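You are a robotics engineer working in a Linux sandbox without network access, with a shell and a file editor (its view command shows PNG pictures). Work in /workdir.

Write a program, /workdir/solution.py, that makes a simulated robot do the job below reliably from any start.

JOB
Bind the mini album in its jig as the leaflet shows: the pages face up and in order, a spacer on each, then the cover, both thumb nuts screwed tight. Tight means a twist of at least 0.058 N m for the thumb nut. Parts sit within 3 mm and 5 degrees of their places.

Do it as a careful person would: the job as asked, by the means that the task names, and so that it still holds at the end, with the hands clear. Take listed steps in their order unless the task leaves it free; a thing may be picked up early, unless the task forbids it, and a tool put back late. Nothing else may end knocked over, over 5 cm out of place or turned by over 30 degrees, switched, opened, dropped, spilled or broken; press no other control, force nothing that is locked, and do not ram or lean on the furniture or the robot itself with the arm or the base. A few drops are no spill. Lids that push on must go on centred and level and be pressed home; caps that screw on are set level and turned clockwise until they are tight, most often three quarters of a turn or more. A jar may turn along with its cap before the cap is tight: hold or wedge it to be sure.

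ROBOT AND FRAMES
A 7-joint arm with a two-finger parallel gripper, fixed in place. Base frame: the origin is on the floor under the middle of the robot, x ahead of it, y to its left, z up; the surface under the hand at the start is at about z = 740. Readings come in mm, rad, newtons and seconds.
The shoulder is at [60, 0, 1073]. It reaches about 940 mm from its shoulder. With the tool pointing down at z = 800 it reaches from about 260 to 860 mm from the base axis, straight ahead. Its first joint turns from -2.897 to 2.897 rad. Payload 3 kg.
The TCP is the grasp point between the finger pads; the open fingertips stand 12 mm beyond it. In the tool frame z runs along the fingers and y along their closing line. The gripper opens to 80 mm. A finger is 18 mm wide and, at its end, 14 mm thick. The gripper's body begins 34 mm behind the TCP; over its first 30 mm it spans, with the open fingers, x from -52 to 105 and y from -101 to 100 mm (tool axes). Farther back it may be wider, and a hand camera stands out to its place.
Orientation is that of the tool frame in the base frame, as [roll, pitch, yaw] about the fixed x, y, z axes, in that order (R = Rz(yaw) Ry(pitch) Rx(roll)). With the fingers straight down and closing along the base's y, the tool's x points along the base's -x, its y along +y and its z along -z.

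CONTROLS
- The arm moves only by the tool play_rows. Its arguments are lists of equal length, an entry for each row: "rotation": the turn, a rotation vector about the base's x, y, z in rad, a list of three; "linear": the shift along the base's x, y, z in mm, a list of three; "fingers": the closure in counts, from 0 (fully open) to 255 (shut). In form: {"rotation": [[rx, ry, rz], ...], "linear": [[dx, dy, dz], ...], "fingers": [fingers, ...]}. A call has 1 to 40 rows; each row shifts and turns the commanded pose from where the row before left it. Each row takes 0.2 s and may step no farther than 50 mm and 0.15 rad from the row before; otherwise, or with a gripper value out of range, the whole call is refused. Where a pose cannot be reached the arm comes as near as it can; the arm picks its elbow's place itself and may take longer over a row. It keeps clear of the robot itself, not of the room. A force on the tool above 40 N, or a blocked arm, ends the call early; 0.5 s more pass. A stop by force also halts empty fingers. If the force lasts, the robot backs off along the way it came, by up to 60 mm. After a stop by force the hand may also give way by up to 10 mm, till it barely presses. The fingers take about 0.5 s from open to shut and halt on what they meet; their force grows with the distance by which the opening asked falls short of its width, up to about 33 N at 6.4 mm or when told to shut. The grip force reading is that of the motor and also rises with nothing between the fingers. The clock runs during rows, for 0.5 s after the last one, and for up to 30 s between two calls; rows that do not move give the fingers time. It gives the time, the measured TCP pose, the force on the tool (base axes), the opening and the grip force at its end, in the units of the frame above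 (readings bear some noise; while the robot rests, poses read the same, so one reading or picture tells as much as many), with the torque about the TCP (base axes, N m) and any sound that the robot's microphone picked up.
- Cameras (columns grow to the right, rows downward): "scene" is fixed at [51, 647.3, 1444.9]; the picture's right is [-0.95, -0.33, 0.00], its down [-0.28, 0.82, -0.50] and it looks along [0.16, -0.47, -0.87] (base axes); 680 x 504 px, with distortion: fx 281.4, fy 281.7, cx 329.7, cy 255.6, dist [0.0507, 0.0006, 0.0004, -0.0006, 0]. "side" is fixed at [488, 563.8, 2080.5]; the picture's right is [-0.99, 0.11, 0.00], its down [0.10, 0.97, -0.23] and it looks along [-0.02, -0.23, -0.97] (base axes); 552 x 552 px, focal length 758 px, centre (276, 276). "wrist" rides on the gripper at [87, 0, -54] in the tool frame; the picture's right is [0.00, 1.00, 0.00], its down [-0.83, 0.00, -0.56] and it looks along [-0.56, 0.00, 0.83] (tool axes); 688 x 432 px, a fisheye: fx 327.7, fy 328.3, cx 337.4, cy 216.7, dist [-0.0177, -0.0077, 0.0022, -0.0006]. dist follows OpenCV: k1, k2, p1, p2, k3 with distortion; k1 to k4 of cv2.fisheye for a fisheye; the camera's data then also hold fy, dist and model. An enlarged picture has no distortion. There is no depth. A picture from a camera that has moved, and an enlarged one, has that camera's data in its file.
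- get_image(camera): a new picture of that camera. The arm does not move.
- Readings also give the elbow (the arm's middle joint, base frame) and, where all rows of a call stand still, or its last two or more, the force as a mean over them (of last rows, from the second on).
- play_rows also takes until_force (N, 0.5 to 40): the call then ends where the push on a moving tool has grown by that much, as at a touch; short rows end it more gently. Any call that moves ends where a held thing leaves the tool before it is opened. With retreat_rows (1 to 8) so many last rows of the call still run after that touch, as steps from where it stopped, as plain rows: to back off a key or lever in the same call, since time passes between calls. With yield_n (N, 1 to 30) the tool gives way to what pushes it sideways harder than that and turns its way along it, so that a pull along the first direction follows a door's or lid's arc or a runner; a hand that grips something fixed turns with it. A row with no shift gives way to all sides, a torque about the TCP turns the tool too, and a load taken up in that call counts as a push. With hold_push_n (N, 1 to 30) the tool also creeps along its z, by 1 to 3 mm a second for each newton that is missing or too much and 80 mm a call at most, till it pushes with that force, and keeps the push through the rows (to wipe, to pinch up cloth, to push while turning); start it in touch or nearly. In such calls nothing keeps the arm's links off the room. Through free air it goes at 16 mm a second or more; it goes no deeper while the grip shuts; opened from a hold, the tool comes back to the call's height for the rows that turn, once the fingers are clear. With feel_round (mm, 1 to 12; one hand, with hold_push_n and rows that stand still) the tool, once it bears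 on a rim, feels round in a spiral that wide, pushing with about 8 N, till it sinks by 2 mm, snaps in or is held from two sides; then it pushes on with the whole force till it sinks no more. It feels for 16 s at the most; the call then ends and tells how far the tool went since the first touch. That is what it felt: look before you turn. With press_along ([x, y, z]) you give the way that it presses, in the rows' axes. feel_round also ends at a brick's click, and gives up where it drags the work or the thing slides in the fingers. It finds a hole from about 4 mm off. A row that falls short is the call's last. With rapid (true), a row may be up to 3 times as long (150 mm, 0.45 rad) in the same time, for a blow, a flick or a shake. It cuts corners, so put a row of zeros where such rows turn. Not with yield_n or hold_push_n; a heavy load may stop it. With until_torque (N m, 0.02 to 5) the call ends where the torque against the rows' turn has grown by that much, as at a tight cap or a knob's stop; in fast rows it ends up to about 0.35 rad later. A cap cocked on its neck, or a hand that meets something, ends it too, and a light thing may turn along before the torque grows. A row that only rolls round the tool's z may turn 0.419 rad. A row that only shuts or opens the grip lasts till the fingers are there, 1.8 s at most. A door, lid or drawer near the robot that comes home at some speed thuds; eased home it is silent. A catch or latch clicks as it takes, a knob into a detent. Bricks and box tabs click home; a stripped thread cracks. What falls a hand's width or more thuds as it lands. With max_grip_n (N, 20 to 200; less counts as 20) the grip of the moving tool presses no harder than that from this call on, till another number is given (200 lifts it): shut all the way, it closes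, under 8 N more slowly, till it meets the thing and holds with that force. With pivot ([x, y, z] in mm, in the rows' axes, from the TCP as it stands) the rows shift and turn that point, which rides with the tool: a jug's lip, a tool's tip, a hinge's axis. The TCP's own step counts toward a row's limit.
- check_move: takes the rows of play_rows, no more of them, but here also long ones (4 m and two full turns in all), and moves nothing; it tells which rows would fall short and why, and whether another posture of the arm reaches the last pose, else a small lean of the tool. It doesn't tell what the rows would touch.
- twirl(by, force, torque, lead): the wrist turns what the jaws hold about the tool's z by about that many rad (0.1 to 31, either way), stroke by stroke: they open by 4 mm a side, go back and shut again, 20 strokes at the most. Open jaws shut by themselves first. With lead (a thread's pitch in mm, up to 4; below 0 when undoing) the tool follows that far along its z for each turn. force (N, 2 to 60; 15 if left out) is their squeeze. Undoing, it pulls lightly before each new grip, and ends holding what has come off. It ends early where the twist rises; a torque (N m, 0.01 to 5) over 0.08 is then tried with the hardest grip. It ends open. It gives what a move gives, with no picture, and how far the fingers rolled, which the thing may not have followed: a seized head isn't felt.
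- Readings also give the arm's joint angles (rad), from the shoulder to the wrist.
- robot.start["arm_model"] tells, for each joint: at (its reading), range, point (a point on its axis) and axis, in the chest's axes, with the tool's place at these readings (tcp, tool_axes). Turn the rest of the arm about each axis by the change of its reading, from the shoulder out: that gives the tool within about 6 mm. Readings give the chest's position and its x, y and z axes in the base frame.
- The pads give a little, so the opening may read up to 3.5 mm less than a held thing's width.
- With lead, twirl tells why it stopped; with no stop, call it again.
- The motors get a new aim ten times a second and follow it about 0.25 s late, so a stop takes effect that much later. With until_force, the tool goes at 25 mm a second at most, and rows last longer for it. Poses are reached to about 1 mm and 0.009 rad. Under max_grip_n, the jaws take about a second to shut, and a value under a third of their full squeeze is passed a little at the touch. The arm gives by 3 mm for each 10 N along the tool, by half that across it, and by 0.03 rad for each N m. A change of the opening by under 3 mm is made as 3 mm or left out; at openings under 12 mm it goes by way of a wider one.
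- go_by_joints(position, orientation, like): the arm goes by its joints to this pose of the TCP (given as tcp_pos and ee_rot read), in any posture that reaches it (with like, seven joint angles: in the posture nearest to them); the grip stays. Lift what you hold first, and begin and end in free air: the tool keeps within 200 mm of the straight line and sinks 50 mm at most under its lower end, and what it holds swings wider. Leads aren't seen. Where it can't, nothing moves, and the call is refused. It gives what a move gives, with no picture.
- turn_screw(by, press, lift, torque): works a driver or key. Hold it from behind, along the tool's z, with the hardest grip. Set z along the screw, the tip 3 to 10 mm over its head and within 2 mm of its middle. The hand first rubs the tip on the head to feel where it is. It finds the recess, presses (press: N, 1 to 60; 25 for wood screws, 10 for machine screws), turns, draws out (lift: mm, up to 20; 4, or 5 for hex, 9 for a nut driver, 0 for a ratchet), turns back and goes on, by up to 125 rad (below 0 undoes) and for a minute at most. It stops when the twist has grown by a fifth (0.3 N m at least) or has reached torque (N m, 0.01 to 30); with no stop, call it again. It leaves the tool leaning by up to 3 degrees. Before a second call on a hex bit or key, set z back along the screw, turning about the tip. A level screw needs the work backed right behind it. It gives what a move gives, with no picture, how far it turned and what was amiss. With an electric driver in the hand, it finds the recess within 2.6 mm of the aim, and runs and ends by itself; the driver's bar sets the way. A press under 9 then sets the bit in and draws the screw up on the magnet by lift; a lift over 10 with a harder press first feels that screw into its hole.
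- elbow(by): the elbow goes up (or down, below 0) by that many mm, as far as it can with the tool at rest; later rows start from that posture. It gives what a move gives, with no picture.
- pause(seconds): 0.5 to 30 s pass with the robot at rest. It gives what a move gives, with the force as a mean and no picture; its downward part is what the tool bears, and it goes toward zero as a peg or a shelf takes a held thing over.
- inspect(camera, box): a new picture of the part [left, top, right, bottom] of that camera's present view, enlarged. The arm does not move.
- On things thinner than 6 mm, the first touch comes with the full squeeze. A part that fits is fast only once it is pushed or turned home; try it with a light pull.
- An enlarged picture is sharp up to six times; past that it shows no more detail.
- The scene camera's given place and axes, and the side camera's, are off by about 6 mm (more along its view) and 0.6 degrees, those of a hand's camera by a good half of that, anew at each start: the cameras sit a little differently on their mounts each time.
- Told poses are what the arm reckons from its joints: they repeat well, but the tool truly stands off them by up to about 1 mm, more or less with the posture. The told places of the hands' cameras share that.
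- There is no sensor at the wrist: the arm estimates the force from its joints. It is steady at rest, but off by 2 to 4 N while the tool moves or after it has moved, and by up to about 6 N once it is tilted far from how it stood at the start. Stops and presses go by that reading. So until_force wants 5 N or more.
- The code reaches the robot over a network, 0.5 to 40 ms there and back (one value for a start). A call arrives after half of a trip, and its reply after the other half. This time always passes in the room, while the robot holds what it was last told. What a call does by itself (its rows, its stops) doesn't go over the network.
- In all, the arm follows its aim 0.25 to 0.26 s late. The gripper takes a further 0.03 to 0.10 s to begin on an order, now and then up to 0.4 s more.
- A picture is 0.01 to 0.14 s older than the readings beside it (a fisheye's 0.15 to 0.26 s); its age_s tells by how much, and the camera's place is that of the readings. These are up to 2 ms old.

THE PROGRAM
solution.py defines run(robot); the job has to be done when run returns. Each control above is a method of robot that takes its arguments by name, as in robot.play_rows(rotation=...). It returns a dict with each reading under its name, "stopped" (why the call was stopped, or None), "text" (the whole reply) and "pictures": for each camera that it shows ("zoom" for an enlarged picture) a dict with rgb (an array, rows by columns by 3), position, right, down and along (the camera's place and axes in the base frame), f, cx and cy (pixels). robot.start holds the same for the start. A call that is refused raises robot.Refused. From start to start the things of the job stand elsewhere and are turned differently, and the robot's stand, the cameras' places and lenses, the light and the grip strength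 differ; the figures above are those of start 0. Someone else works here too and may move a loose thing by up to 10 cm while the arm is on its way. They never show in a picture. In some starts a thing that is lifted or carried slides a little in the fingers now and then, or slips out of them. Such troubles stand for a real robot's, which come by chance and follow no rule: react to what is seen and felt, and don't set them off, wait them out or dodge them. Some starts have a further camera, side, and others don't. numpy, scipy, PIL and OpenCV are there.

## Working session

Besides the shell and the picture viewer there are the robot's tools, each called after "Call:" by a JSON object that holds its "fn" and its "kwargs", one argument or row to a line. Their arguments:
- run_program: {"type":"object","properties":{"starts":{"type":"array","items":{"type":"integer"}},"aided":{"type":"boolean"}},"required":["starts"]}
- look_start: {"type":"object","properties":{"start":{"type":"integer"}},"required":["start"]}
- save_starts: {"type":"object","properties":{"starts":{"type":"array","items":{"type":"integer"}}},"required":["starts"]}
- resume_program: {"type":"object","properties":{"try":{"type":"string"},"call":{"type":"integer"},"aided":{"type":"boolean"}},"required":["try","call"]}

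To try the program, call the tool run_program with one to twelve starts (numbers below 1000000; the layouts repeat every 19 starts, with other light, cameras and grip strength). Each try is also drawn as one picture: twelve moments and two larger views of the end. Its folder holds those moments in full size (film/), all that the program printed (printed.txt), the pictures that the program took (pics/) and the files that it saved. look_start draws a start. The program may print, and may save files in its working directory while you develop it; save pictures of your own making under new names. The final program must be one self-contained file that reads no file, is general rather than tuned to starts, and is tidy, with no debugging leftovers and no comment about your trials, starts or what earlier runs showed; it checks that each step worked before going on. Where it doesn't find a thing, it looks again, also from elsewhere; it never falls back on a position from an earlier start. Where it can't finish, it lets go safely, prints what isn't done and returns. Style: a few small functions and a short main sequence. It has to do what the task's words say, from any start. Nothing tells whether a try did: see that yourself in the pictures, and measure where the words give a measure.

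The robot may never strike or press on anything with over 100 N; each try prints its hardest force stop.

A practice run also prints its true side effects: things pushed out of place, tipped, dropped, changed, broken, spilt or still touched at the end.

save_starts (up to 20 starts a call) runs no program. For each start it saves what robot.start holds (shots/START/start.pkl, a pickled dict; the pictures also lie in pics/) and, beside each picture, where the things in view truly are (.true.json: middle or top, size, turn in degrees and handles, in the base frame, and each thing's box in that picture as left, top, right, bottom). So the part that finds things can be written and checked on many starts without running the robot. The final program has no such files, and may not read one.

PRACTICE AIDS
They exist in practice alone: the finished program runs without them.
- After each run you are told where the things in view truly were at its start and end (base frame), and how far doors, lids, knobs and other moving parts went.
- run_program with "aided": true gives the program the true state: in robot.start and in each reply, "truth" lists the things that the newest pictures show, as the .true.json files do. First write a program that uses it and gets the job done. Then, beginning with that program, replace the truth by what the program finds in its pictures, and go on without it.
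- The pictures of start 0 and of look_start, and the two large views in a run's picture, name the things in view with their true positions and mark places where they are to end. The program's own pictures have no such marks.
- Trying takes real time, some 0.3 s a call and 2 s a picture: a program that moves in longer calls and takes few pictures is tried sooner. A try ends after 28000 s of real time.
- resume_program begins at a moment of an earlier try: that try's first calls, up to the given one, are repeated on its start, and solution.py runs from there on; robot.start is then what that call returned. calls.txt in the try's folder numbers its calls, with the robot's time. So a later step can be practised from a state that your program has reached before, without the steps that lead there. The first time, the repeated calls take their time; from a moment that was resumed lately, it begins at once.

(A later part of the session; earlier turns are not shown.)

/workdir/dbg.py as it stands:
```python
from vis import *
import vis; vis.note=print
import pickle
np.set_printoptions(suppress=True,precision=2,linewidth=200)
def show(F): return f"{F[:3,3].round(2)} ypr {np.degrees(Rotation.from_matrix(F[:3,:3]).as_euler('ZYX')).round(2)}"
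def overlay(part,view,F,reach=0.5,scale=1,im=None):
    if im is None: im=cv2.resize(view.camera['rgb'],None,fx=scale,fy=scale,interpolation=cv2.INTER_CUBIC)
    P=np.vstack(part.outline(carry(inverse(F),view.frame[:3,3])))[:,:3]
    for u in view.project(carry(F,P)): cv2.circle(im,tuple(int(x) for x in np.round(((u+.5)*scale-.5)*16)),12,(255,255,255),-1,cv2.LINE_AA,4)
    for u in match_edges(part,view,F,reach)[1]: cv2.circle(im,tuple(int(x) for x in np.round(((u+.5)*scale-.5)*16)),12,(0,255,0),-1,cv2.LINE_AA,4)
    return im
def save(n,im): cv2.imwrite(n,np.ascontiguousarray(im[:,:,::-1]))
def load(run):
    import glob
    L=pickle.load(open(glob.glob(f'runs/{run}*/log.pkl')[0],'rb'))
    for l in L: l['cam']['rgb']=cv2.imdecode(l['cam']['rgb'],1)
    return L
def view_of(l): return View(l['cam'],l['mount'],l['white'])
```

```bash
cd /workdir && cat vis.py; cat st.py; cat dev.py
```

```text
"""Binds the mini album: five pages with a spacer on each, the cover, and two thumb nuts screwed tight.

Parts are found by their colour and outline in the wrist camera, which is first calibrated on the album back.
Poses are 4 x 4 matrices in the base frame, in mm.
"""
from collections import namedtuple
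from contextlib import contextmanager, suppress
from dataclasses import dataclass
from functools import partial
from itertools import combinations
from operator import itemgetter

import cv2
import numpy as np
from scipy.ndimage import gaussian_filter1d, label
from scipy.optimize import least_squares
from scipy.spatial.transform import Rotation

UP = np.array([0.0, 0.0, 1.0])
TABLE = 740
REST_TOP, BACK_TOP = TABLE + 12, TABLE + 19
# The posts and the jig's pins, measured from the middle of the album back's top face.
POST_X, POST_Y, POST_TOP, THREAD_FOOT, PIN_TOP, PITCH = 45, 21, 41, 32, 7, 0.8


# ---- Geometry ----

def pose(position=(0, 0, 0), turn=(0, 0, 0)):
    """A 4 x 4 pose from a position and a rotation vector."""
    matrix = np.eye(4)
    matrix[:3, :3] = Rotation.from_rotvec(turn).as_matrix()
    matrix[:3, 3] = position
    return matrix


def level(position, yaw):
    return pose(position, yaw * UP)


def nudged(frame, change):
    return frame @ pose(change[:3], change[3:])


def lifted(frame, by):
    return pose(by * UP) @ frame


def carry(frame, points):
    return np.asarray(points, float) @ frame[:3, :3].T + frame[:3, 3]


def yaw_of(frame):
    return np.arctan2(frame[1, 0], frame[0, 0])


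def tilt_of(frame):
    return np.arccos(min(1.0, abs(frame[2, 2])))


inverse = np.linalg.inv
HALF_TURN = pose(turn=np.pi * UP)
QUARTER_TURN = pose(turn=np.pi / 2 * UP)


def grid(xs, ys, z=0.0):
    return np.dstack(np.broadcast_arrays(*np.meshgrid(xs, ys), z))


def block(xs, ys, zs, step):
    """Points that fill a box, given by its spans along x, y and z."""
    ticks = [np.linspace(low, high, int(np.ceil((high - low) / step)) + 1) for low, high in (xs, ys, zs)]
    return np.stack(np.meshgrid(*ticks), -1).reshape(-1, 3)


# ---- The shapes and colours of the parts ----

def box_edge(left, right, low, high, step=2.0, corner=4.0):
    """Points along a rectangle's straight sides: rows of x, y and the outward normal."""
    xs, ys = np.arange(left + corner, right - corner, step), np.arange(low + corner, high - corner, step / 2)
    xs, ys = xs + (left + right - xs[0] - xs[-1]) / 2, ys + (low + high - ys[0] - ys[-1]) / 2
    return [np.array([(x, low, 0, -1) for x in xs]), np.array([(x, high, 0, 1) for x in xs]),
            np.array([(left, y, -1, 0) for y in ys]), np.array([(right, y, 1, 0) for y in ys])]


def ring_edge(x, y, radius, count=24):
    angles = np.arange(count) * 2 * np.pi / count
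    normals = np.c_[np.cos(angles), np.sin(angles)]
    return [np.c_[(x, y) + radius * normals, normals]]


def inward(edges):
    return [edge * (1, 1, -1, -1) for edge in edges]


def flat_outline(edges, wall, eye):
    """Rows of x, y, z and the outward normal. Where a wall faces the eye, its colour ends at its foot."""
    return [np.insert(edge, 2, -wall * (((eye[:2] - edge[:, :2]) * edge[:, 2:]).sum(1) > 0), 1) for edge in edges]


def posts_outline(eye):
    """The flanks and tapered ends of the posts' threads, in the album back's frame."""
    steps, outline = np.linspace(-3, 3, 49), []
    for x in (-POST_X, POST_X):
        angles = np.arctan2(POST_Y - eye[1], x - eye[0]) + np.clip(steps, -1, 1) * np.pi / 2
        normals = np.c_[np.cos(angles), np.sin(angles)]
        points = np.c_[(x, POST_Y) + 2.5 * normals, POST_TOP - 1.2 - 3 * np.maximum(abs(steps) - 1, 0)]
        hidden = (((eye - points) * np.insert(normals, 2, 1 / 1.7, 1)).sum(1) < 0) & (abs(steps) < 1)
        outline.append(np.c_[points + hidden[:, None] * np.insert(-normals, 2, 1.7, 1), normals])
    return outline


def nut_outline(wall, eye):
    """The foot of the nut's wall on the near side and its chamfered top on the far side."""
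    (ring,) = flat_outline(ring_edge(0, 0, 9, 48), wall, eye)
    slope = np.insert(ring[:, 3:], 2, 1, 1)
    hidden = ((eye - ring[:, :3]) * slope).sum(1) < 0
    ring[hidden, :3] += slope[hidden] * (-1.5, -1.5, 1.5)
    return [ring]


Part = namedtuple("Part", "name colour length width thickness outline cards")


def board(name, colour, thickness, cards=(), width=58, wall=0):
    """A flat part. Its frame lies in the middle of its top face, with y toward the holes."""
    edges = box_edge(-70, 70, -width / 2, width / 2)
    for card in cards:
        edges += inward(box_edge(*card))
    if cards:
        edges += inward(ring_edge(-POST_X, POST_Y, 3.4) + ring_edge(POST_X, POST_Y, 3.4))
    return Part(name, colour, 140, width, thickness, partial(flat_outline, edges, wall), cards)


CARDS = [(-63, -23, -23.2, 8), (23, 63.2, -23.2, 8)]
# Colours are given as log R/G and log B/G. Brass that mirrors the lamp turns a pale yellow.
BRASS, GLARING_BRASS = (0.19, -0.70), (-0.03, -0.3)
HEART = board("heart page", (0.71, 0.07), 2, CARDS)
STAR = board("star page", (0.14, -0.76), 2, CARDS)
LEAF = board("leaf page", (-0.36, -0.25), 2, CARDS)
BUTTERFLY = board("butterfly page", (-0.40, 0.39), 2, CARDS)
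FLOWER = board("flower page", (0.30, 0.19), 2, CARDS)
COVER = board("album cover", (0.27, 0.45), 3, [(-40, 40.5, -22.4, 5)])
BACK = board("album back", (0.28, 0.46), 3)
SPACER = board("spacer strip", (0.12, -0.21), 4, width=16, wall=4)
NUT = Part("thumb nut", BRASS, 18, 18, 10.5, partial(nut_outline, 10.5), ())
POSTS = Part("posts", BRASS, 0, 0, 0, posts_outline, ())
COMPASS = ring_edge(0, 0, 1)[0][:, 2:]
NUT_RIMS = np.vstack([np.insert(radius * COMPASS, 2, z, 1) for radius, z in ((9, -6), (9, 4.5), (7.5, 6))])


# ---- Seeing ----

class View:
    """A picture with its camera model. `mount` corrects the camera's told place."""

    def __init__(self, camera, mount=np.eye(4), white=None):
        self.camera, self.mount = camera, mount
        self.told = pose(camera["position"])
        self.told[:3, :3] = np.column_stack([camera["right"], camera["down"], camera["along"]])
        self.rgb = cv2.GaussianBlur(camera["rgb"].astype(np.float32), (0, 0), 0.7) + 8
        pixels = self.rgb[::4, ::4].reshape(-1, 3)
        pale = pixels[(pixels.min(1) > 0.65 * pixels.max(1)) & (pixels.max(1) < 258)]
        self.white = np.median(pale[pale.sum(1) >= np.percentile(pale.sum(1), 60)], 0) if white is None else white

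    @property
    def frame(self):
        return self.told @ self.mount

    def project(self, points):
        camera = self.camera
        x, y, z = np.moveaxis(carry(inverse(self.frame), points), -1, 0)
        k = camera.get("dist", np.zeros(5))
        if camera.get("model") == "fisheye":
            radius = np.hypot(x, y) + 1e-9
            angle = np.minimum(np.arctan2(radius, z), 1.5)
            scale = angle * np.polyval([*k[3::-1], 1], angle ** 2) / radius
            u, v = x * scale, y * scale
        else:
            u, v = np.clip(np.array([x, y]) / np.maximum(z, 1), -2, 2)
            r2 = u * u + v * v
            scale = np.polyval([k[4], k[1], k[0], 1], r2) + 2 * k[2] * v + 2 * k[3] * u
            u, v = u * scale + k[3] * r2, v * scale + k[2] * r2
        return np.stack([camera["cx"] + camera["f"] * u, camera["cy"] + camera.get("fy", camera["f"]) * v], -1) - 0.5

    def sample(self, pixels):
        """White-balanced colours at a 2-D array of pixel positions; white outside the picture."""
        colours = cv2.remap(self.rgb, np.float32(pixels), None, cv2.INTER_LINEAR, borderValue=self.white.tolist())
        return (colours / self.white).astype(np.float32)

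    def plan(self, centre, reach, step):
        """The level plane through `centre` as seen from above: its points and their colours."""
        ticks = np.arange(-reach, reach + step, step)
        points = centre + grid(ticks, ticks)
        return points, self.sample(self.project(points))


def chroma(colours):
    """log R/G + i log B/G, which is near zero on the bare table."""
    logs = np.log(colours)
    return logs[..., 0] - logs[..., 1] + 1j * (logs[..., 2] - logs[..., 1])


def likeness(colours, colour):
    """How much each colour has this hue and saturation, from 0 to 1."""
    ratio = chroma(colours) / complex(*colour)
    strength = np.clip((abs(ratio) - 0.35) / 0.35, 0, 1) * np.clip((2.0 - abs(ratio)) / 0.5, 0, 1)
    return (strength * np.exp(-(np.angle(ratio) / 0.3) ** 4)).astype(np.float32)


def match_edges(part, view, frame, reach):
    """Looks across each edge of the part, `reach` mm to both sides, for where its colour ends."""
    edges = part.outline(carry(inverse(frame), view.frame[:3, 3]))
    points, normals = np.vstack(edges)[:, :3], np.insert(np.vstack(edges)[:, 3:], 2, 0, 1)
    pixels = view.project(carry(frame, points))
    along = view.project(carry(frame, points + 0.1 * np.cross(UP, normals))) - pixels
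    outward = view.project(carry(frame, points + 0.1 * normals)) - pixels
    across = along[:, ::-1] * (1, -1) / (np.linalg.norm(along, axis=1, keepdims=True) + 1e-9)
    per_mm = 10 * (across * outward).sum(1)
    across *= np.sign(per_mm)[:, None]
    span = np.maximum(reach * abs(per_mm), 2.0)
    offsets = np.arange(-np.ceil(span.max()) - 3, np.ceil(span.max()) + 3.1, 0.5)
    colours = view.sample(pixels[:, None] + offsets[:, None] * across[:, None])
    for strip in np.split(colours, np.cumsum([len(edge) for edge in edges[:-1]])):
        strip[:] = gaussian_filter1d(strip, 0.7, axis=0)
    like = likeness(colours, part.colour)
    ending = np.clip(np.roll(like, 4, 1) - np.roll(like, -4, 1), 0, 1) * (abs(offsets) <= span[:, None])
    glint = 0.9 * (part.colour == BRASS) * colours.mean(2, keepdims=True)
    score = ending * np.linalg.norm(np.gradient(colours - glint, axis=1), axis=2)
    best = np.clip(score.argmax(1), 1, len(offsets) - 2)
    rows = np.arange(len(best))
    before, peak, after = (score[rows, best + k] for k in (-1, 0, 1))
    shift = offsets[best] + 0.25 * (after - before) / np.maximum(2 * peak - before - after, 1e-9)
    pixels += shift[:, None] * across
    inside = ((pixels > 4) & (pixels < np.array(view.rgb.shape[1::-1]) - 5)).all(1)
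    found = inside & (ending[rows, best] > 0.35) & (before > 0) & (after > 0)
    weights = np.concatenate([np.full(len(edge), 1 / len(edge) / len(edges)) for edge in edges])
    return points[found], pixels[found], across[found], weights[found]


def misfit(view, frame, matches, limit=1e3):
    """How many pixels each matched edge lies off the model; errors beyond `limit` count little more."""
    points, pixels, across, _ = matches
    return limit * np.arctan(((view.project(carry(frame, points)) - pixels) * across).sum(1) / limit)


# How far a fit may stray from its guess: along x, y and z in mm, and about them in rad.
LYING = np.array([3, 3, 3, 0.002, 0.002, 0.1])
LOOSE = np.array([3, 3, 3, 0.05, 0.05, 0.1])
FALLEN = np.array([10, 10, 15, 0.3, 0.3, 0.2])
SHIFTED = np.array([1, 1, 1, 1e-5, 1e-5, 0.02])
STANDING = np.array([3, 3, 0.3, 1e-5, 1e-5, 0.02])
# On the stack a spacer's wall is in shade and a nut's wall mirrors the cover, so their top faces are matched.
STACKED = np.array([1, 1, 3, 0.05, 0.01, 0.005])
TOPS = {SPACER.name: (SPACER._replace(outline=lambda eye: SPACER.outline(eye)[1:]), STACKED * (1, 1, 1, 0.01, 1, 1)),
        NUT.name: (NUT._replace(outline=partial(nut_outline, 0)), STACKED * (1, 0.02, 1, 0.01, 0.1, 1))}
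NARROW, WIDE = (2, 1.2, 0.8, 0.5), (8, 4, 2.5, 1.5, 0.8, 0.5)


def fit(part, view, guess, slack=LYING, reaches=(4, 2.5, 1.5, 0.8, 0.5)):
    """The part's pose that best explains the view, and the share of its edges that are seen there."""
    change = np.zeros(6)
    for reach in reaches:
        matches = match_edges(part, view, nudged(guess, change), reach)
        change = least_squares(lambda c: np.r_[misfit(view, nudged(guess, c), matches, 1.5 * reach), c / slack],
                               change, x_scale=[1, 1, 1, 0.01, 0.01, 0.01], max_nfev=15).x
    frame = nudged(guess, change)
    return frame, matches[3] @ (abs(misfit(view, frame, matches)) < 1.2)


def fit_aslant(part, view, guess, level_fit):
    """A part that has fallen may lean on something; that is believed where it explains the view clearly better."""
    tilts = [(0, 0, 0), (0, 0.2, 0), (0, -0.2, 0)] + [(0.4, 0, 0), (-0.4, 0, 0)] * (part is not SPACER)
    slack = FALLEN * (1, 1, 1, 0.1 if part is SPACER else 1, 1, 1)
    best = max((fit(part, view, guess @ pose(turn=tilt), slack, WIDE) for tilt in tilts), key=lambda result: result[1])
    return best if best[1] > level_fit[1] + 0.08 else level_fit


def match_album(view, guess):
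    """The edges of the album back and of its posts."""
    back = fit(BACK, view, guess, reaches=(10, 6, 4, 2, 1))[0]
    posts = fit(POSTS, view, back, reaches=(3, 2, 1))[0]
    matches = match_edges(BACK, view, back, 0.5), match_edges(POSTS, view, posts, 0.5)
    return [np.concatenate(pair) for pair in zip(*matches)]


def calibrate(views, album):
    """The wrist camera's mounting error and the album back's pose, from several views of the back."""
    matches = [match_album(view, album) for view in views]

    def errors(x):
        for view in views:
            view.mount = pose(x[:3], x[3:6])
        misfits = [misfit(view, nudged(album, x[6:]), edges, 3) for view, edges in zip(views, matches)]
        return np.concatenate([*misfits, x[8:11] / (0.05, 0.0004, 0.0004)])

    best = least_squares(errors, np.zeros(12), x_scale=[1, 1, 1, 0.01, 0.01, 0.01] * 2).x
    return pose(best[:3], best[3:6]), nudged(album, best[6:])


def beyond(part, x, y):
    """How far these points of the part's frame lie outside its outline."""
    return np.hypot(x, y) - 9 if part is NUT else np.maximum(abs(x) - part.length / 2, abs(y) - part.width / 2)


def stencil(part, yaw, step):
    """A filter that gives 1 where the part's colour fills the part's shape and nothing around it."""
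    ticks = np.arange(-1, 1.001, 1 / np.ceil((np.hypot(part.length, part.width) / 2 + 8) / step))
    ticks = ticks * (len(ticks) // 2) * step
    spot = (ticks[None] + 1j * ticks[:, None]) * np.exp(-1j * yaw)
    x, y = spot.real, spot.imag
    outside = beyond(part, x, y)
    for left, right, low, high in part.cards:
        outside[(x > left) & (x < right) & (y > low) & (y < high)] = 3
    own, other = outside < 0, (outside > 1) & (outside < 7)
    return (own / own.sum() - other / other.sum()).astype(np.float32)


def search(part, view, centre, reach, step=2.0, count=1):
    """The best places for the part, lying level at the height of `centre`: (score, pose), best first."""
    points, colours = view.plan(centre, reach, step)
    like = likeness(colours, part.colour)
    if part is NUT:
        like = np.maximum(like, likeness(colours, GLARING_BRASS) * (colours[..., 1] > 0.9))
    yaws = [0.0] if part is NUT else np.radians(np.arange(0, 360 if part.cards else 180, 4))
    stencils = (stencil(part, yaw, step) for yaw in yaws)
    scores = np.array([cv2.filter2D(like, -1, shape, borderType=cv2.BORDER_CONSTANT) for shape in stencils])
    best, found = scores.max(0), []
    for _ in range(count):
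        row, column = np.unravel_index(best.argmax(), best.shape)
        place = level(points[row, column], yaws[scores[:, row, column].argmax()])
        found.append((best[row, column], place))
        x, y, _ = np.moveaxis(carry(inverse(place), points), -1, 0)
        best[(abs(x) < part.length * 0.7) & (abs(y) < part.width * 0.7)] = -1
    return found


def hole_places(part, frame):
    return carry(frame, [(x, 0 if part is SPACER else POST_Y, 0) for x in (-POST_X, POST_X)])


def apart(one, other):
    """How far two poses of a spacer lie apart at its holes."""
    return np.linalg.norm(hole_places(SPACER, one) - hole_places(SPACER, other), axis=1).max()


def spine_likeness(view, part, frame):
    """How much of the line between the holes has the part's colour."""
    line = np.linspace(*hole_places(part, frame), 60)[None, 8:-8]
    return likeness(view.sample(view.project(line)), part.colour).mean()


def has_holes(view, frame):
    """Tells a spacer from a rail of the same wood."""
    spots = view.sample(view.project(carry(frame, grid((-9, 0, 9), [0], -1) + [[(-POST_X, 0, 0)], [(POST_X, 0, 0)]])))
    return np.linalg.norm(np.log(spots[:, ::2] / spots[:, 1:2]), axis=2).min() > 0.3


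def by_holes(view, centre, reach):
    """Level spacers, found by their pairs of dark holes. Unlike the outline, these show on a pile, too."""
    points, colours = view.plan(centre, reach, 1)
    shade, eye = colours.mean(2), view.frame[:3, 3]
    ring = cv2.circle(np.zeros((13, 13), np.uint8), (6, 6), 6, 1)
    labels, count = label(cv2.erode(shade * (likeness(colours, SPACER.colour) > 0.5), ring) > 1.15 * shade)
    face = grid((-66, -56, -34, -22, -11, 0, 11, 22, 34, 56, 66), (-5, 0, 5))
    for one, other in combinations([points[labels == k + 1].mean(0) for k in range(count)], 2):
        x, y, _ = other - one
        frame = level(eye + ((one + other) / 2 - eye) * 2 * POST_X / np.hypot(x, y), np.arctan2(y, x))
        wood = likeness(view.sample(view.project(carry(frame, face))), SPACER.colour)
        if abs(frame[2, 3] - centre[2]) < 15 and wood.min() > 0.5:
            yield frame


def aligned(frame, model):
    """A spacer's pose, turned end for end if that brings its y nearer to the model's."""
    return frame if frame[:3, 1] @ model[:3, 1] > 0 else frame @ HALF_TURN


def fit_close(part, view, guess):
    """The part's pose in a view from close by, or None. A spacer's holes overrule an outline that they do not fit,
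    and a nut that has tipped over or mirrors the lamp is known by its colour alone."""
    frame, share = fit(part, view, guess, STANDING if part is NUT else LOOSE, WIDE)
    if part is NUT and share < 0.3:
        score, spot = search(NUT, view, frame[:3, 3], 30, 1)[0]
        spot = level(spot[:3, 3], yaw_of(frame))
        frame, share = fit(NUT, view, spot, STANDING, WIDE)
        if share < 0.3 and score > 0.6:
            note("close thumb nut 0.0", show(spot))  #D
            return spot
    note("close", part.name, round(share, 2), show(frame))  #D
    if part is SPACER:
        pairs = [aligned(pair, guess) for pair in by_holes(view, guess[:3, 3], 70)]
        pair = min(pairs, key=partial(apart, guess), default=None)
        if pair is not None: note("  holes", round(apart(pair, guess), 1), round(apart(pair, frame), 1), show(pair))  #D
        if pair is not None and apart(pair, guess) < 8:
            if share < 0.55 or tilt_of(frame) < 0.08 and apart(pair, frame) > 3:
                note("  BY HOLES")  #D
                return pair
    return frame if share >= (0.3 if part is NUT else 0.55) else None


def brass_patch(view, place):
    """The pixels of the largest patch of brass near this place."""
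    points, colours = view.plan(place, 25, 0.25)
    labels, _ = label(cv2.medianBlur(likeness(colours, BRASS), 5) > 0.5)
    return view.project(points[labels == np.bincount(labels[labels > 0], minlength=2)[1:].argmax() + 1])


def extents(pixels):
    return (pixels @ COMPASS.T).max(0)


def hole_evidence(view, middle):
    """Above 0 where the face of the nut that the view shows has, or lacks, a dark hole as this pose foretells."""
    sight = carry(inverse(middle), view.frame[:3, 3])
    facing = sight[2] / np.linalg.norm(sight)
    rings = [np.insert(radius * COMPASS, 2, np.copysign(6, facing), 1) for radius in (1.2, 5.5)]
    hole, face = np.median(view.sample(view.project(carry(middle, rings))).mean(2), 1)
    return facing * np.clip(hole / face - 0.7, -0.3, 0.3)


def lie_of_nut(views, spot):
    """How a nut near this spot lies: the pose under it, with x toward its closed face if it is on its side,
    and its quarter turns from upright. The pose is None if no nut is there."""
    patches = [brass_patch(view, lifted(spot, 7)[:3, 3]) for view in views]
    if min(map(len, patches)) < 1500:
        return None, 0
    seen, rated = np.ravel([extents(patch) + 1 for patch in patches]), []

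    def errors(x, tipped):
        rims = carry(spot @ level(x[:3], x[3]) @ tipped, NUT_RIMS)
        return np.r_[np.ravel([extents(view.project(rims)) for view in views]) - seen, 3 * x[2]]

    for quarters, yaw in [(0, 0), (2, 0), *((1, k * np.pi / 4) for k in range(8))]:
        tipped = pose((0, 0, 9 if quarters == 1 else 6), (0, quarters * np.pi / 2, 0))
        best = least_squares(errors, (0, 0, 0, yaw), loss="soft_l1", args=(tipped,))
        foot = spot @ level(best.x[:3], best.x[3] * (quarters == 1))
        evidence = sum(hole_evidence(view, foot @ tipped) for view in views)
        note("   lie", quarters, np.round(best.x, 2), round(np.mean(abs(best.fun)), 2), round(evidence, 2))  #D
        rated.append((np.mean(abs(best.fun)) - 3 * evidence, foot, quarters))
    return min(rated, key=itemgetter(0))[1:]


def clutter(view, part, frame):
    """Points on the table round the part; where it is not bare, at the height of a page on its rest."""
    points, colours = view.plan(lifted(frame, -part.thickness / 2)[:3, 3], 130, 3)
    x, y, _ = np.moveaxis(carry(inverse(frame), points), -1, 0)
    points[..., 2] = np.where((abs(chroma(colours)) > 0.15) & (beyond(part, x, y) > 7), BACK_TOP, TABLE)
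    return points.reshape(-1, 3)


def leaflet_points(views, album):
    """Points on and behind the leaning leaflet, from its parallax between two views side by side."""
    ground = grid(np.arange(-800, 800, 2), np.arange(60, 760, 2))
    greys = [np.uint8(np.clip(160 * view.sample(view.project(carry(album, ground))).mean(2), 0, 255)) for view in views]
    matcher = cv2.StereoBM_create(64, 11)
    matcher.setTextureThreshold(900)
    matcher.setUniquenessRatio(25)
    matcher.setSpeckleWindowSize(150)
    matcher.setSpeckleRange(8)
    shift = matcher.compute(*greys) / 8
    eye, other = (carry(inverse(album), view.frame[:3, 3]) for view in views)
    cloud = (ground + (eye - ground) * (shift / (shift + np.linalg.norm(eye - other)))[..., None])[shift > 5][::10]
    if len(cloud) < 300:
        return np.zeros((0, 3))

    def sheet(x):
        return pose((0, x[0], 0), x[1] * UP) @ pose(turn=(x[2], 0, 0))

    best = least_squares(lambda x: carry(inverse(sheet(x)), cloud)[:, 2], (np.median(cloud[:, 1]), 0, np.pi / 2),
                         loss="cauchy", f_scale=5, x_scale=(100, 1, 1)).x
    along, _, off = carry(inverse(sheet(best)), cloud).T
    left, right = np.percentile(along[abs(off) < 6], (1, 99))
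    note("leaflet", best.round(2), round(left), round(right))  #D
    layers = [grid(np.linspace(left - 5, right + 5, 50), np.arange(-20, 300, 8), z) for z in range(3, -120, -28)]
    return carry(album @ sheet(best), layers).reshape(-1, 3)
import sys,glob,re
# last staged episode of each run, condensed
for f in sorted(glob.glob(f'runs/{sys.argv[1]}*/notes.txt')):
    L=open(f).read().split('\n')
    idx=[i for i,l in enumerate(L) if 'STAGED' in l]
    print('==',f.split('/')[1],len(idx),'drops;',[ (L[a].split('STAGED ')[1].replace(' page','').replace(' strip',''), sum('hold ' in l or 'slid 0' in l for l in L[a:b])-(b<len(L))) for a,b in zip(idx,idx[1:]+[len(L)])])
    if len(sys.argv)>2:
        n=int(sys.argv[3]) if len(sys.argv)>3 else -1
        ep=L[idx[n]:(idx+[len(L)])[idx.index(idx[n])+1]]
        ep=[re.sub(r' +',' ',l) for l in ep if not re.search(r'seen|pair|STOP stopped in row \d+: the force on the tool changed|  posts|holes',l)]
        print('\n'.join(l[:130] for l in ep[:int(sys.argv[2])]))


import pickle
LOG, TAG = [], [""]
np.set_printoptions(suppress=True, precision=2, linewidth=200, legacy="1.25")
def show(F): return f"{F[:3,3].round(2)} ypr {np.degrees(Rotation.from_matrix(F[:3,:3]).as_euler('ZYX')).round(2)}"
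NOTES, JOINTS = [], []
def note(*a): NOTES.append(f"[{len(LOG)-1}] " + " ".join(str(x) for x in a))
def dump():
    np.savetxt("joints.txt", np.array(JOINTS), fmt="%7.2f")
    open("notes.txt", "w").write("\n".join(NOTES) + "\n")
    for l in LOG:
        l["cam"] = dict(l["cam"]); l["cam"]["rgb"] = cv2.imencode(".png", l["cam"]["rgb"])[1]
    pickle.dump(LOG, open("log.pkl", "wb"))
def recheck(arm, bench):
    for x in (-POST_X, POST_X):
        standing, _ = look_on_posts(arm, bench, NUT, x)
        grip = standing @ holds(NUT, standing)[0][1]
        arm.travel(lifted(grip, 20), bench.album); arm.open(opening_for(NUT)); arm.move(grip, step=3); arm.shut(200)
        ok = arm.twirl(2, 0.1)
        note("RECHECK", x, ok, arm.reading.get("fingers rolled"))
        arm.open(opening_for(NUT))
    arm.move(lifted(arm.aim, 60), step=12)
```

```bash
cd /workdir && python st.py 057 && for s in 235 237 238; do python st.py 057_start$s 32 | tail -n +2; echo; done; cat runs/057_*/printed.txt
```

```text
== 057_start235 4 drops; [('heart 0 0', 2), ('spacer 2 88', 1), ('star 6 27', 1), ('spacer 8 4', 2)]
== 057_start237 8 drops; [('heart 0 43', 1), ('spacer 2 4', 1), ('star 6 -3', 2), ('spacer 8 5', 1), ('leaf 12 83', 1), ('spacer 14 2', 1), ('butterfly 18 17', 1), ('spacer 20 65', 12)]
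== 057_start238 1 drops; [('heart 0 19', 12)]
== 057_start241 2 drops; [('heart 0 3', 2), ('spacer 2 -1', 3)]
== 057_start244 6 drops; [('heart 0 20', 4), ('spacer 2 91', 3), ('star 6 24', 1), ('spacer 8 -3', 1), ('leaf 12 29', 5), ('spacer 14 4', 5)]
== 057_start245 2 drops; [('heart 0 4', 2), ('spacer 2 6', 6)]
[41] STAGED spacer strip 8 4
[42] PLACED spacer strip [-0.09 -0.32 -1.27] ypr [ 0.04 -0.09 -0. ] [0.56, 0.35, 0.02, 0.02, 0.03, 0.02, 0.0] 306.8
[42] spine 0.0
[42] UNTANGLE [-0.239, 0.367, 1.112, 1.838, -0.258, 1.651, 0.187] [0.75, 0.18, 0.0, 1.848, -0.017, 1.611, -0.033] None [0.4 0. 0.4
[43] hold -5.35 [-14.19 -56.95 -7.12] ypr [ 0.86 -0.04 0.02] lean 0.0 0.0 1.0 [-5.8 1.5 37.4 40.4 76.4]
[43] touch [0.3 0.8 4.1] [0.2, -1.1, 0.2]
[43] slid -25.0 [0.7, 0.4, -0.3]
[44] hold -7.5 [ -3.84 -183.38 -3.45] ypr [16.61 -0.04 0.01] lean 0.0 0.0 1.0 [ 90.8 40.8 87.4 91.3 113.1]
[45] close spacer strip 0.84 [321.41 238.48 756.46] ypr [-28.27 0.22 0. ]
[45] at grip [-0.2 -0.2 -0.2] [0.3, -1.2, 1.0]
[46] level 44 err [[0.52, -0.34, -1.81], [0.51, -0.11, -0.77]] q 0.58 off [[0.52, -0.34], [0.51, -0.11]] F 0.4 held [-0.4 0.1 9.8]
[47] level 44 err [[0.47, 0.2, -0.03], [0.47, -0.3, 0.03]] q 0.6 off [[0.47, 0.2], [0.47, -0.3]] F -0.5 held [-0.8 -0.1 9.7] 14.8
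[48] level 37.5 err [[-0.3, 0.07, 0.39], [-0.3, 0.35, 0.16]] q 0.52 off [[-0.3, 0.07], [-0.3, 0.35]] F 0.3 held [-0.5 0.2 9.5] 14.
[49] level 34 err [[0.81, -0.6, -0.46], [0.81, -0.34, -0.38]] q 0.5 off [[0.81, -0.6], [0.81, -0.34]] F 0.0 held [-0.9 -0.1 9.7] 1
[50] level 28.5 err [[0.23, 0.6, -0.33], [0.23, 0.87, 0.27]] q 0.51 off [[0.23, 0.6], [0.23, 0.87]] F 0.5 held [-0.6 0.4 9.7] 14.8
[51] PLACED spacer strip [-0.54 -1.03 4.71] ypr [-0.14 0.54 -0. ] [0.96, 0.96, 0.54, 0.01, 0.03, 0.02, 0.0] 384.0
[51] spine 1.0
[52] close spacer strip 0.49 [466.18 382.07 774.96] ypr [-44.9 0.15 -0.02]
[53] PLACED spacer strip [-0.54 -1.06 4.77] ypr [-0.15 0.55 -0. ] [0.96, 0.96, 0.54, 0.01, 0.04, 0.02, 0.0] 394.6
[53] spine 1.0
[54] close spacer strip 0.49 [466.21 382.16 775.03] ypr [-44.86 0.17 0.04]
[55] PLACED spacer strip [-0.51 -1.05 4.76] ypr [-0.16 0.58 -0. ] [0.96, 0.96, 0.83, 0.02, 0.04, 0.04, 0.0] 404.6
[55] spine 1.0
[56] close spacer strip 0.52 [466.16 382.45 774.53] ypr [-44.79 1.52 0.07]
[57] PLACED spacer strip [-0.51 -1.04 4.77] ypr [-0.16 0.57 -0. ] [0.96, 0.96, 0.96, 0.01, 0.03, 0.02, 0.0] 414.8
[57] spine 1.0
[58] close spacer strip 0.49 [466.18 382.12 775.19] ypr [-44.88 0.22 -0. ]
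[59] PLACED spacer strip [-0.54 -1.06 4.77] ypr [-0.16 0.57 -0. ] [0.96, 0.96, 0.96, 0.01, 0.03, 0.02, 0.0] 425.0
[59] spine 1.0


[82] STAGED spacer strip 20 65
[83] PLACED spacer strip [ 0.01 0.05 10.43] ypr [ 0.01 -0.02 0. ] [0.01, 0.01, 0.03, 0.02, 0.0] 607.2
[83] spine 0.02
[84] hold -14.7 [ -5.92 -44.71 3.18] ypr [-2.99 0.07 0.02] lean 0.0 0.0 1.0 [-5.6 14.1 35.7 31.2 86.6]
[85] close spacer strip 0.93 [ 229.77 -453.95 761.2 ] ypr [-137.85 -0.96 -0.1 ]
[85] BY HOLES
[85] at grip [ 0. -0.2 22.6] [-1.8, -0.1, 2.8]
[85] GRASP FAILED 20.0
[86] hold -10.53 [ -5.3 -45.14 4.75] ypr [-2.93 0.07 0.02] lean 0.0 0.0 -1.0 [-6. 14.7 37.2 35.7 88.2]
[87] close spacer strip 0.93 [ 230.19 -453.16 760.51] ypr [-137.69 1.04 -0.53]
[87] at grip [ 0.1 -0.8 25.8] [-1.8, -1.1, 1.3]
[87] GRASP FAILED 20.5
[88] hold -10.6 [ -5.81 -43.86 4.06] ypr [-2.55 0.07 0.02] lean 0.0 -14.0 1.0 [-4.6 4.6 36.5 30.8 87.5]
[88] touch [ 0.1 -0.1 15.3] [-0.6, -0.6, 2.6]
[88] slid 25.0 [-2.7, 1.9, 4.7]
[89] hold -10.1 [ -5.86 -43.76 2.66] ypr [-2.86 0.07 0.02] lean 0.0 14.0 -1.0 [-5.4 5.2 35.1 34.9 86.1]
[90] close spacer strip 0.92 [ 230.5 -453.14 759.99] ypr [-137.75 1.16 0.02]
[90] at grip [ 0.5 -1.1 22. ] [-2.7, -0.2, 0.1]
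[90] GRASP FAILED 20.5
[91] hold -9.44 [ -5.56 -44.27 3.07] ypr [-2.64 0.07 0.02] lean 0.0 -28.0 1.0 [-4.1 3.6 35.6 31.1 86.5]
[92] close spacer strip 0.92 [ 229.47 -454.27 761.08] ypr [-137.88 -0.73 -0.07]
[92] BY HOLES
[92] at grip [ 0.1 -0.6 17. ] [-1.2, 0.4, 2.8]
[92] GRASP FAILED 20.5
[93] hold -13.07 [ 5.62 -70. 1.88] ypr [-12.34 0.07 0.01] lean 0.0 0.0 1.0 [-0.7 2.4 34.4 37.4 85.4]
[94] close spacer strip 0.77 [ 205.78 -442.53 758.24] ypr [-146.96 1.12 0.5 ]
[94] at grip [-0. 0.7 7.5] [-1.2, -1.4, -0.6]
[94] GRASP FAILED 20.5
[95] hold -8.35 [ -5.92 -44.74 2.74] ypr [-1.07 0.07 0.02] lean 0.0 28.0 -1.0 [-6.2 3.2 35.2 34.6 86.2]
[95] touch [-0.3 -0.2 1.9] [-1.7, 0.8, -0.9]
[95] slid 25.0 [-4.9, 5.0, 5.0]
[96] hold -7.85 [ -8.89 -43.07 -12.23] ypr [ 1.76 10.39 0.4 ] lean 0.0 0.0 1.0 [-6.4 5.6 13.1 19.6 61.3]

[10] STAGED heart page 0 19
[11] PLACED heart page [-0.16 -1.48 -0.64] ypr [0. 0.07 4.51] [0.17, 0.1, 0.15, 0.09, 0.09, 0.05, 0.06, 0.06, 0.02] 57.5
[11] spine 0.98
[12] hold -7.69 [-16.76 -6.81 18.02] ypr [ 0.43 1.38 30.41] lean 0.0 0.0 1.0 [ -5.1 33.2 42.1 47.3 114.1]
[13] close heart page 0.96 [ 521.37 -146.6 774.98] ypr [-90.01 -0.18 32.22]
[13] at grip [-5.7 -0. 9.3] [-0.8, 2.4, 0.8]
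[13] GRASP FAILED 67.5
[14] hold -7.07 [-16.9 -6.59 16.43] ypr [ 0.31 1.01 31.3 ] lean 0.0 0.0 -1.0 [ -5.8 32.2 43.2 44.6 113.6]
[15] close heart page 0.99 [ 521.88 -145.81 775.21] ypr [-89.75 0.23 32.42]
[15] at grip [-5.7 -0.5 9.8] [-2.4, 2.2, 0.6]
[15] GRASP FAILED 67.5
[15] STOP , approached as far as the arm can: row 8 (row 8: joint 6, 7 at its end (1 is at the shoul [486.1, -100.2, 928.7] [-1.9,
[16] hold -7.25 [-16.91 -6.6 16.82] ypr [ 0.06 0.28 31.47] lean 0.0 -14.0 1.0 [ -5.6 32.3 42.9 46.3 114.9]
[16] STOP , approached as far as the arm can: row 2 (row 2: joint 6, 7 at its end (1 is at the shoul [485.8, -103.5, 920.3] [-0.7,
[16] STOP , approached as far as the arm can: row 1 (row 1: joint 6, 7 at its end (1 is at the shoul [484.1, -104.6, 922.3] [-0.9,
[17] hold -7.06 [-16.8 -6.9 17.31] ypr [ 0.05 0.16 31.44] lean 0.0 14.0 -1.0 [ -5.6 32.6 43.6 46.6 115.6]
[17] STOP , approached as far as the arm can: row 1 (row 1: joint 5, 6, 7 at its end (1 is at the sh [483.7, -105.8, 919.8] [-1.0,
[17] STOP , approached as far as the arm can: row 1 (row 1: joint 5, 6, 7 at its end (1 is at the sh [483.8, -105.8, 919.9] [-0.9,
[18] hold -5.89 [-16.84 -6.81 17.65] ypr [ 0.15 0.4 31.98] lean 0.0 -28.0 1.0 [ -5.4 33.5 43.9 47.5 115.8]
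[18] STOP , approached as far as the arm can: row 1 (row 1: joint 5, 6 at its end (1 is at the shoul [482.6, -105.8, 917.9] [-0.6,
[18] STOP , approached as far as the arm can: row 1 (row 1: joint 5, 6 at its end (1 is at the shoul [482.1, -107.5, 917.8] [-0.9,
[19] hold -5.68 [-16.69 -6.93 17.56] ypr [ 0.17 0.41 32.27] lean 0.0 28.0 -1.0 [ -5.6 32.9 43.9 46.9 115.9]
[19] STOP , approached as far as the arm can: row 1 (row 1: joint 5, 6 at its end (1 is at the shoul [481.8, -108.3, 913.8] [-1.7,
[19] STOP , approached as far as the arm can: row 1 (row 1: joint 5, 6 at its end (1 is at the shoul [480.8, -108.8, 913.7] [-1.5,
[20] hold -4.66 [-16.69 -6.87 17.35] ypr [ 0.05 0.14 31.83] lean 0.0 0.0 1.0 [ -5.6 33.1 43.8 47.1 115.8]
[20] STOP , approached as far as the arm can: row 1 (row 1: joint 5, 6 at its end (1 is at the shoul [481.4, -109.7, 911.4] [-1.5,
[20] STOP , approached as far as the arm can: row 1 (row 1: joint 5, 6 at its end (1 is at the shoul [480.4, -112.0, 912.7] [-1.1,
[21] hold -4.48 [-16.86 -6.99 17.12] ypr [-0.03 0. 30.74] lean 0.0 0.0 -1.0 [ -5.7 32.3 43.3 46.3 115.3]
[21] STOP , approached as far as the arm can: row 1 (row 1: joint 5, 6 at its end (1 is at the shoul [479.6, -112.8, 909.6] [-0.4,
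[21] STOP , approached as far as the arm can: row 1 (row 1: joint 5, 6 at its end (1 is at the shoul [479.2, -111.8, 910.8] [-0.6,
[22] hold -4.11 [-16.97 -7.3 17.12] ypr [-0.01 0.03 31.12] lean 0.0 -14.0 1.0 [ -6. 32.6 43.6 46.6 115.6]
[22] STOP , approached as far as the arm can: row 1 (row 1: joint 5, 6 at its end (1 is at the shoul [478.6, -113.2, 907.1] [-0.8,

Stopped: the spacer strip is not down on the posts
Stopped: no spacer strip could be found and taken
Stopped: no heart page could be found and taken
Stopped: the spacer strip is not down on the posts
Stopped: the spacer strip is not down on the posts
Stopped: the spacer strip is not down on the posts
```

```bash
cd /workdir && for s in 241 244 245; do python st.py 057_start$s 30 | tail -n +2; echo; done; ls runs/057_start235 runs/057_start235/film
```

```text
[22] STAGED spacer strip 2 -1
[23] PLACED spacer strip [ 0.23 0.15 15. ] ypr [ 0.01 -0.13 -0. ] [0.0, 0.22, 0.22, 0.36, 0.18, 0.02, 0.02, 0.06] 165.3
[23] spine 0.3
[24] hold -6.03 [-14.47 -61.17 -3.28] ypr [-0.9 -0.06 0.02] lean 0.0 14.0 -1.0 [-5.4 16.1 46.2 49.3 80.2]
[24] touch [-0.1 0.2 0.4] [-0.9, 0.4, 1.8]
[24] slid -25.0 [1.9, 2.0, 7.2]
[25] hold -7.85 [-11.05 37.95 1.89] ypr [ 7.16 -0.06 0.01] lean 0.0 0.0 1.0 [-3.6 6.9 13.4 16.3 85.3]
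[25] touch [ 0.5 0.4 32.1] [-0.3, -0.1, 0.7]
[25] slid 25.0 [-1.1, -0.5, 0.3]
[26] hold -6.76 [ -16.5 -163.44 -2.22] ypr [-1.06 -0.06 0.02] lean 0.0 0.0 1.0 [ 92. 37.5 100. 91. 119.3]
[27] close spacer strip 0.86 [326.3 261.53 755.43] ypr [-46.34 -0.19 0.04]
[27] at grip [-0.2 -0.6 -0. ] [-0.1, 0.6, 0.1]
[28] level 44 err [[-0.07, -0.12, 0.36], [-0.07, -0.25, 0.55]] q 0.56 off [[-0.07, -0.12], [-0.07, -0.25]] F 1.2 held [0.2 0.2 8.3
[29] FAR-refused 0.43 0.59 [-4.63 0. 0.01] ypr [-0. -0.05 -0.18]
[29] level 37.5 err [[-0.28, -0.04, -0.35], [-0.28, -0.18, -0.01]] q 0.43 off [[-0.28, -0.04], [-0.28, -0.18]] F 0.8 held [0.4 0.3
[30] FAR-refused 0.46 0.61 [-3.92 0. -0.01] ypr [ 0.01 0.03 -0.11]
[30] level 34 err [[-0.53, 0.29, -0.05], [-0.53, 0.16, -0.28]] q 0.46 off [[-0.53, 0.29], [-0.53, 0.16]] F 1.1 held [0.4 0.4 8. ] 
[31] level 28.5 err [[0.58, -0.12, -0.07], [0.58, -0.18, 0.01]] q 0.46 off [[0.58, -0.12], [0.58, -0.18]] F 1.0 held [0.3 0.2 8.3]
[32] PLACED spacer strip [0.35 0.21 4.15] ypr [-0.05 0.02 0. ] [0.96, 0.96, 0.96, 0.02, 0.01, 0.02, 0.03, 0.01] 262.3
[32] spine 1.0
[33] close spacer strip 0.74 [467.91 379.54 769.43] ypr [-45.3 1.17 0.19]
[33] at grip [ 0.2 -0.1 0.5] [0.3, -0.1, 1.0]
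[34] FAR-refused 0.43 0.66 [-3.53 -0. -0.03] ypr [ 0.01 -0.04 0.18]
[34] level 34 err [[-0.56, 0.4, -1.23], [-0.58, 0.19, 0.31]] q 0.43 off [[-0.56, 0.4], [-0.58, 0.19]] F 0.0 held [0.2 0.2 9.6] 14.
[35] FAR-refused 0.47 0.64 [-4.41 0. 0. ] ypr [-0. 0.01 0.01]
[35] level 28.5 err [[0.69, 0.25, 2.76], [0.69, -0.06, 2.8]] q 0.47 off [[0.69, 0.25], [0.69, -0.06]] F 5.4 held [-0.9 0.2 9.5] 14
[36] FAR-refused 0.48 0.6 [-4.66 0.01 0.01] ypr [ 0. -0.02 0.03]
[36] level 34 err [[0.05, 0.56, 0.58], [0.05, 0.15, 0.41]] q 0.48 off [[0.05, 0.56], [0.05, 0.15]] F 0.5 held [-1. 0.1 9.2] 14.8
[37] FAR-refused 0.48 0.64 [-5.41 -0. -0.04] ypr [ 0.01 -0.02 -0.07]
[37] level 28.5 err [[1.45, -0.19, 0.08], [1.45, -0.12, -0.23]] q 0.48 off [[1.45, -0.19], [1.45, -0.12]] F -0.2 held [-2.6 0. 9.1

[76] STAGED spacer strip 14 4
[77] PLACED spacer strip [-0.01 0.12 16.17] ypr [ 0. -0.01 0. ] [0.01, 0.0, 0.0, 0.02, 0.02, 0.02] 652.8
[77] spine 0.0
[78] hold -17.75 [-1.37 5.8 20.56] ypr [-0.16 -0.03 0.09] lean 0.0 0.0 1.0 [ -1. 21.1 32.1 35. 104. ]
[79] close spacer strip 0.81 [631.29 336.12 779.4 ] ypr [-45.13 -0.18 -0.14]
[79] at grip [ 0. -0.3 0.4] [-0.7, -1.4, 1.1]
[79] GRASP FAILED 4.8
[80] hold -7.03 [ -5.63 -82.97 0.33] ypr [ 8.66 -5.83 0. ] lean 0.0 0.0 1.0 [10.9 -0.7 41. 40.3 80.9]
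[81] close spacer strip 0.73 [565.23 279.47 746.05] ypr [-35.44 -1.6 -0.9 ]
[81] at grip [0.2 0.4 1.3] [-3.1, -1.2, 3.9]
[81] GRASP FAILED 0.0
[82] hold -7.14 [ 1.05 13.13 3.85] ypr [ -5.11 -13.04 -0.34] lean 0.0 0.0 1.0 [-6.7 7.7 24.3 7.1 76.1]
[83] close spacer strip 0.84 [632.55 336.98 778.1 ] ypr [-44.69 -3.29 0.16]
[83] at grip [-0.1 0.4 1.9] [-2.7, -2.6, 3.6]
[83] GRASP FAILED 5.0
[84] hold -5.97 [-11.78 -84.55 -7.99] ypr [ 7.28 -9.7 0.21] lean 0.0 21.0 -1.0 [10.2 4.4 37.4 35.3 72. ]
[85] close spacer strip 0.92 [564.31 277.5 745.19] ypr [-36.03 -0.97 0.16]
[85] at grip [-0.3 0.1 10.1] [0.3, -1.4, 0.6]
[85] GRASP FAILED 19.9
[86] hold -6.3 [ 3.34 -215.34 -3.27] ypr [ 9.92 -0.05 0.09] lean 0.0 0.0 1.0 [127. 56.8 135. 126. 125.5]
[87] close spacer strip 0.86 [479.31 176.07 756.3 ] ypr [-35.11 0.37 0.21]
[87] at grip [-0. -0.3 0.1] [-0.7, -1.5, -0.3]
[88] level 44 err [[-0.15, -0.08, -0.68], [-0.15, -0.65, -0.19]] q 0.85 off [[-0.15, -0.08], [-0.15, -0.65]] F -0.8 held [ 0.3 -0.
[89] level 37.5 err [[-0.11, -0.14, 0.31], [-0.11, 0.08, 0.44]] q 0.81 off [[-0.11, -0.14], [-0.11, 0.08]] F -0.3 held [ 0.7 -0. 8
[90] level 34 err [[-0.01, -0.35, 0.28], [-0.01, -0.07, 0.13]] q 0.82 off [[-0.01, -0.35], [-0.01, -0.07]] F -0.5 held [ 0.3 -0.1 
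[91] level 28.5 err [[-0.17, 0.02, 1.38], [-0.17, 0.22, 1.45]] q 0.86 off [[-0.17, 0.02], [-0.17, 0.22]] F 1.4 held [ 0.4 -0. 8.8]
[92] PLACED spacer strip [-0.36 -1.28 15.22] ypr [ 0.03 -0.02 -0. ] [0.11, 0.11, 0.89, 0.89, 0.84, 0.02] 793.1
[92] spine 1.0
[93] close spacer strip 0.86 [641.27 347.41 790.93] ypr [-45.2 -3.24 -1.31]
[93] at grip [ 0. 0.1 -0.6] [-0.6, -0.7, 0.1]

[21] STAGED spacer strip 2 6
[22] PLACED spacer strip [-0.86 -0.07 28.32] ypr [0.02 0.09 0. ] [0.04, 0.0, 0.0, 0.01, 0.01, 0.15, 0.15, 0.08] 163.7
[22] spine 0.0
[23] hold -16.73 [-0.71 9.28 8.15] ypr [ 0.94 -0.09 -0. ] lean 0.0 -21.0 1.0 [-1.4 8.6 19.6 22.6 91.6]
[24] close spacer strip 0.79 [563.56 407.35 767.48] ypr [-43.99 -0.16 0.07]
[24] at grip [-0. 0.2 -0.3] [-0.1, -0.3, -1.0]
[24] GRASP FAILED 3.2
[25] hold -7.55 [ 2.03 -184.04 -4.57] ypr [ 3.18 -0.09 -0.01] lean 0.0 0.0 1.0 [108.7 40.8 116.7 107.7 117.9]
[26] close spacer strip 0.86 [430.7 267.68 755.05] ypr [-41.74 -0.29 0.25]
[26] at grip [-0.1 0.1 -0.1] [0.7, -1.1, 0.0]
[27] level 44 err [[-1.38, -0.44, 5.79], [-1.46, 0.63, 2.24]] q 0.83 off [[-1.38, -0.44], [-1.46, 0.63]] F 0.2 held [ 1.5 -0.3 5. 
[28] level 44 err [[-1.39, 0.06, 2.63], [-1.4, -0.12, 1.12]] q 0.79 off [[-1.39, 0.06], [-1.4, -0.12]] F 0.5 held [ 2.3 -0. 3.3] 1
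[29] FAR 0.58 0.78 [0.22 0.16 1.32] ypr [ 0.19 -1.73 -0.55]
[29] level 44 err [[-0.88, 0.57, 1.9], [-0.89, 0.18, 0.62]] q 0.78 off [[-0.88, 0.57], [-0.89, 0.18]] F 2.4 held [2.4 0.1 3.6] 14.
[30] level 44 err [[-0.76, 0.22, 1.57], [-0.76, -0.23, 1.52]] q 0.77 off [[-0.76, 0.22], [-0.76, -0.23]] F 2.2 held [ 2.2 -0.1 3.7
[31] level 44 err [[-1.19, 0.28, 2.02], [-1.2, 0.75, 0.97]] q 0.8 off [[-1.19, 0.28], [-1.2, 0.75]] F 2.5 held [ 2.6 -0.1 3.4] 14.
[32] level 44 err [[-1.49, 0.51, 0.63], [-1.49, 0.44, 0.23]] q 0.78 off [[-1.49, 0.51], [-1.49, 0.44]] F 0.7 held [2.6 0.1 3.3] 14
[33] level 44 err [[-1.19, 0.14, -0.32], [-1.19, -0.07, -0.52]] q 0.79 off [[-1.19, 0.14], [-1.19, -0.07]] F 1.0 held [2.3 0.1 3.7
[34] FAR 0.57 0.79 [0.23 0.17 1.6 ] ypr [ 0.22 -2.04 -0.48]
[34] level 37.5 err [[-2.13, 0.27, 5.05], [-2.13, 0.41, 5.4]] q 0.79 off [[-2.13, 0.27], [-2.13, 0.41]] F 6.4 held [ 3.2 -0.2 1.6]
[35] level 44 err [[-1.48, 0.02, -0.19], [-1.48, 0.14, -0.32]] q 0.78 off [[-1.81, 0.33], [-1.81, 0.44]] F 0.3 held [ 3.2 -0.1 1.8
[36] FAR 0.55 0.75 [0.23 0.15 1.67] ypr [ 0.17 -2.13 -0.3 ]
[36] level 37.5 err [[-3.0, 0.01, 4.19], [-3.0, 0.12, 3.81]] q 0.75 off [[-3.33, 0.32], [-3.33, 0.43]] F 4.9 held [ 4.1 -0.6 0.5] 
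[37] FAR 0.55 0.77 [0.25 0.17 1.48] ypr [ 0.21 -1.91 -0.14]
[37] level 44 err [[-1.8, 0.76, 0.83], [-1.82, 0.93, -1.15]] q 0.77 off [[-1.75, 0.13], [-1.77, 0.3]] F -0.3 held [ 3.4 -0.3 1.5] 
[38] level 44 err [[-2.33, 0.97, 0.44], [-2.33, 1.18, 0.24]] q 0.75 off [[-2.27, 0.34], [-2.27, 0.55]] F 0.1 held [ 3.7 -0.2 1.4] 
[39] level 44 err [[-2.15, 0.66, 1.06], [-2.15, 0.77, 0.69]] q 0.64 off [[-2.09, 0.03], [-2.09, 0.13]] F -0.2 held [ 3.5 -0.3 1.3]
[40] level 44 err [[-2.03, 0.58, 0.03], [-2.03, 0.58, -0.04]] q 0.76 off [[-1.97, -0.06], [-1.97, -0.05]] F 0.2 held [ 3.3 -0.5 1.
[41] level 44 err [[-1.87, 0.5, 0.22], [-1.87, 0.47, 0.28]] q 0.77 off [[-1.82, -0.13], [-1.82, -0.17]] F -0.2 held [ 3.2 -0.5 1.8
[42] level 44 err [[-2.28, 0.21, 1.91], [-2.29, 0.3, 0.77]] q 0.66 off [[-2.23, -0.43], [-2.23, -0.33]] F 0.2 held [ 3.8 -0.3 1. ]

runs/057_start235:
calls.txt
film
film.png
joints.txt
log.pkl
notes.txt
pics
printed.txt
solution.py

runs/057_start235/film:
00_0s.png
01_28s.png
02_51s.png
03_81s.png
04_106s.png
05_136s.png
06_163s.png
07_205s.png
08_245s.png
09_305s.png
10_360s.png
11_429s.png
```

```bash
cd /workdir && cat mont.py; python mont.py 057_start235:42 057_start235:43 057_start235:51 057_start237:85 057_start238:13 057_start241:17
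```

```text
from dbg import *
import sys
ims=[];cache={}
for a in sys.argv[1:]:
    r,k=a.split(':'); cache.setdefault(r,None)
    if cache[r] is None: cache[r]=load(r)
    i=cache[r][int(k)]['cam']['rgb']
    if i.shape[0]==432: i=i[:400,144:544]
    i=cv2.resize(i,(480,480),interpolation=cv2.INTER_AREA if i.shape[0]>480 else cv2.INTER_CUBIC); cv2.putText(i,a,(4,16),0,.55,(255,255,0),1,cv2.LINE_AA); ims.append(i)
while len(ims)>4 and len(ims)%4: ims.append(ims[0]*0)
save('v/a.png',np.vstack([np.hstack(ims[i:i+4]) for i in range(0,len(ims),4)]))
```

```bash
cd /workdir && python mont.py 057_start235:42 057_start235:43 057_start235:51 057_start237:85 057_start238:13 057_start241:23 057_start241:24 057_start241:25 057_start244:77 057_start244:80 057_start245:22 057_start245:25
```

```text
(no output)
```

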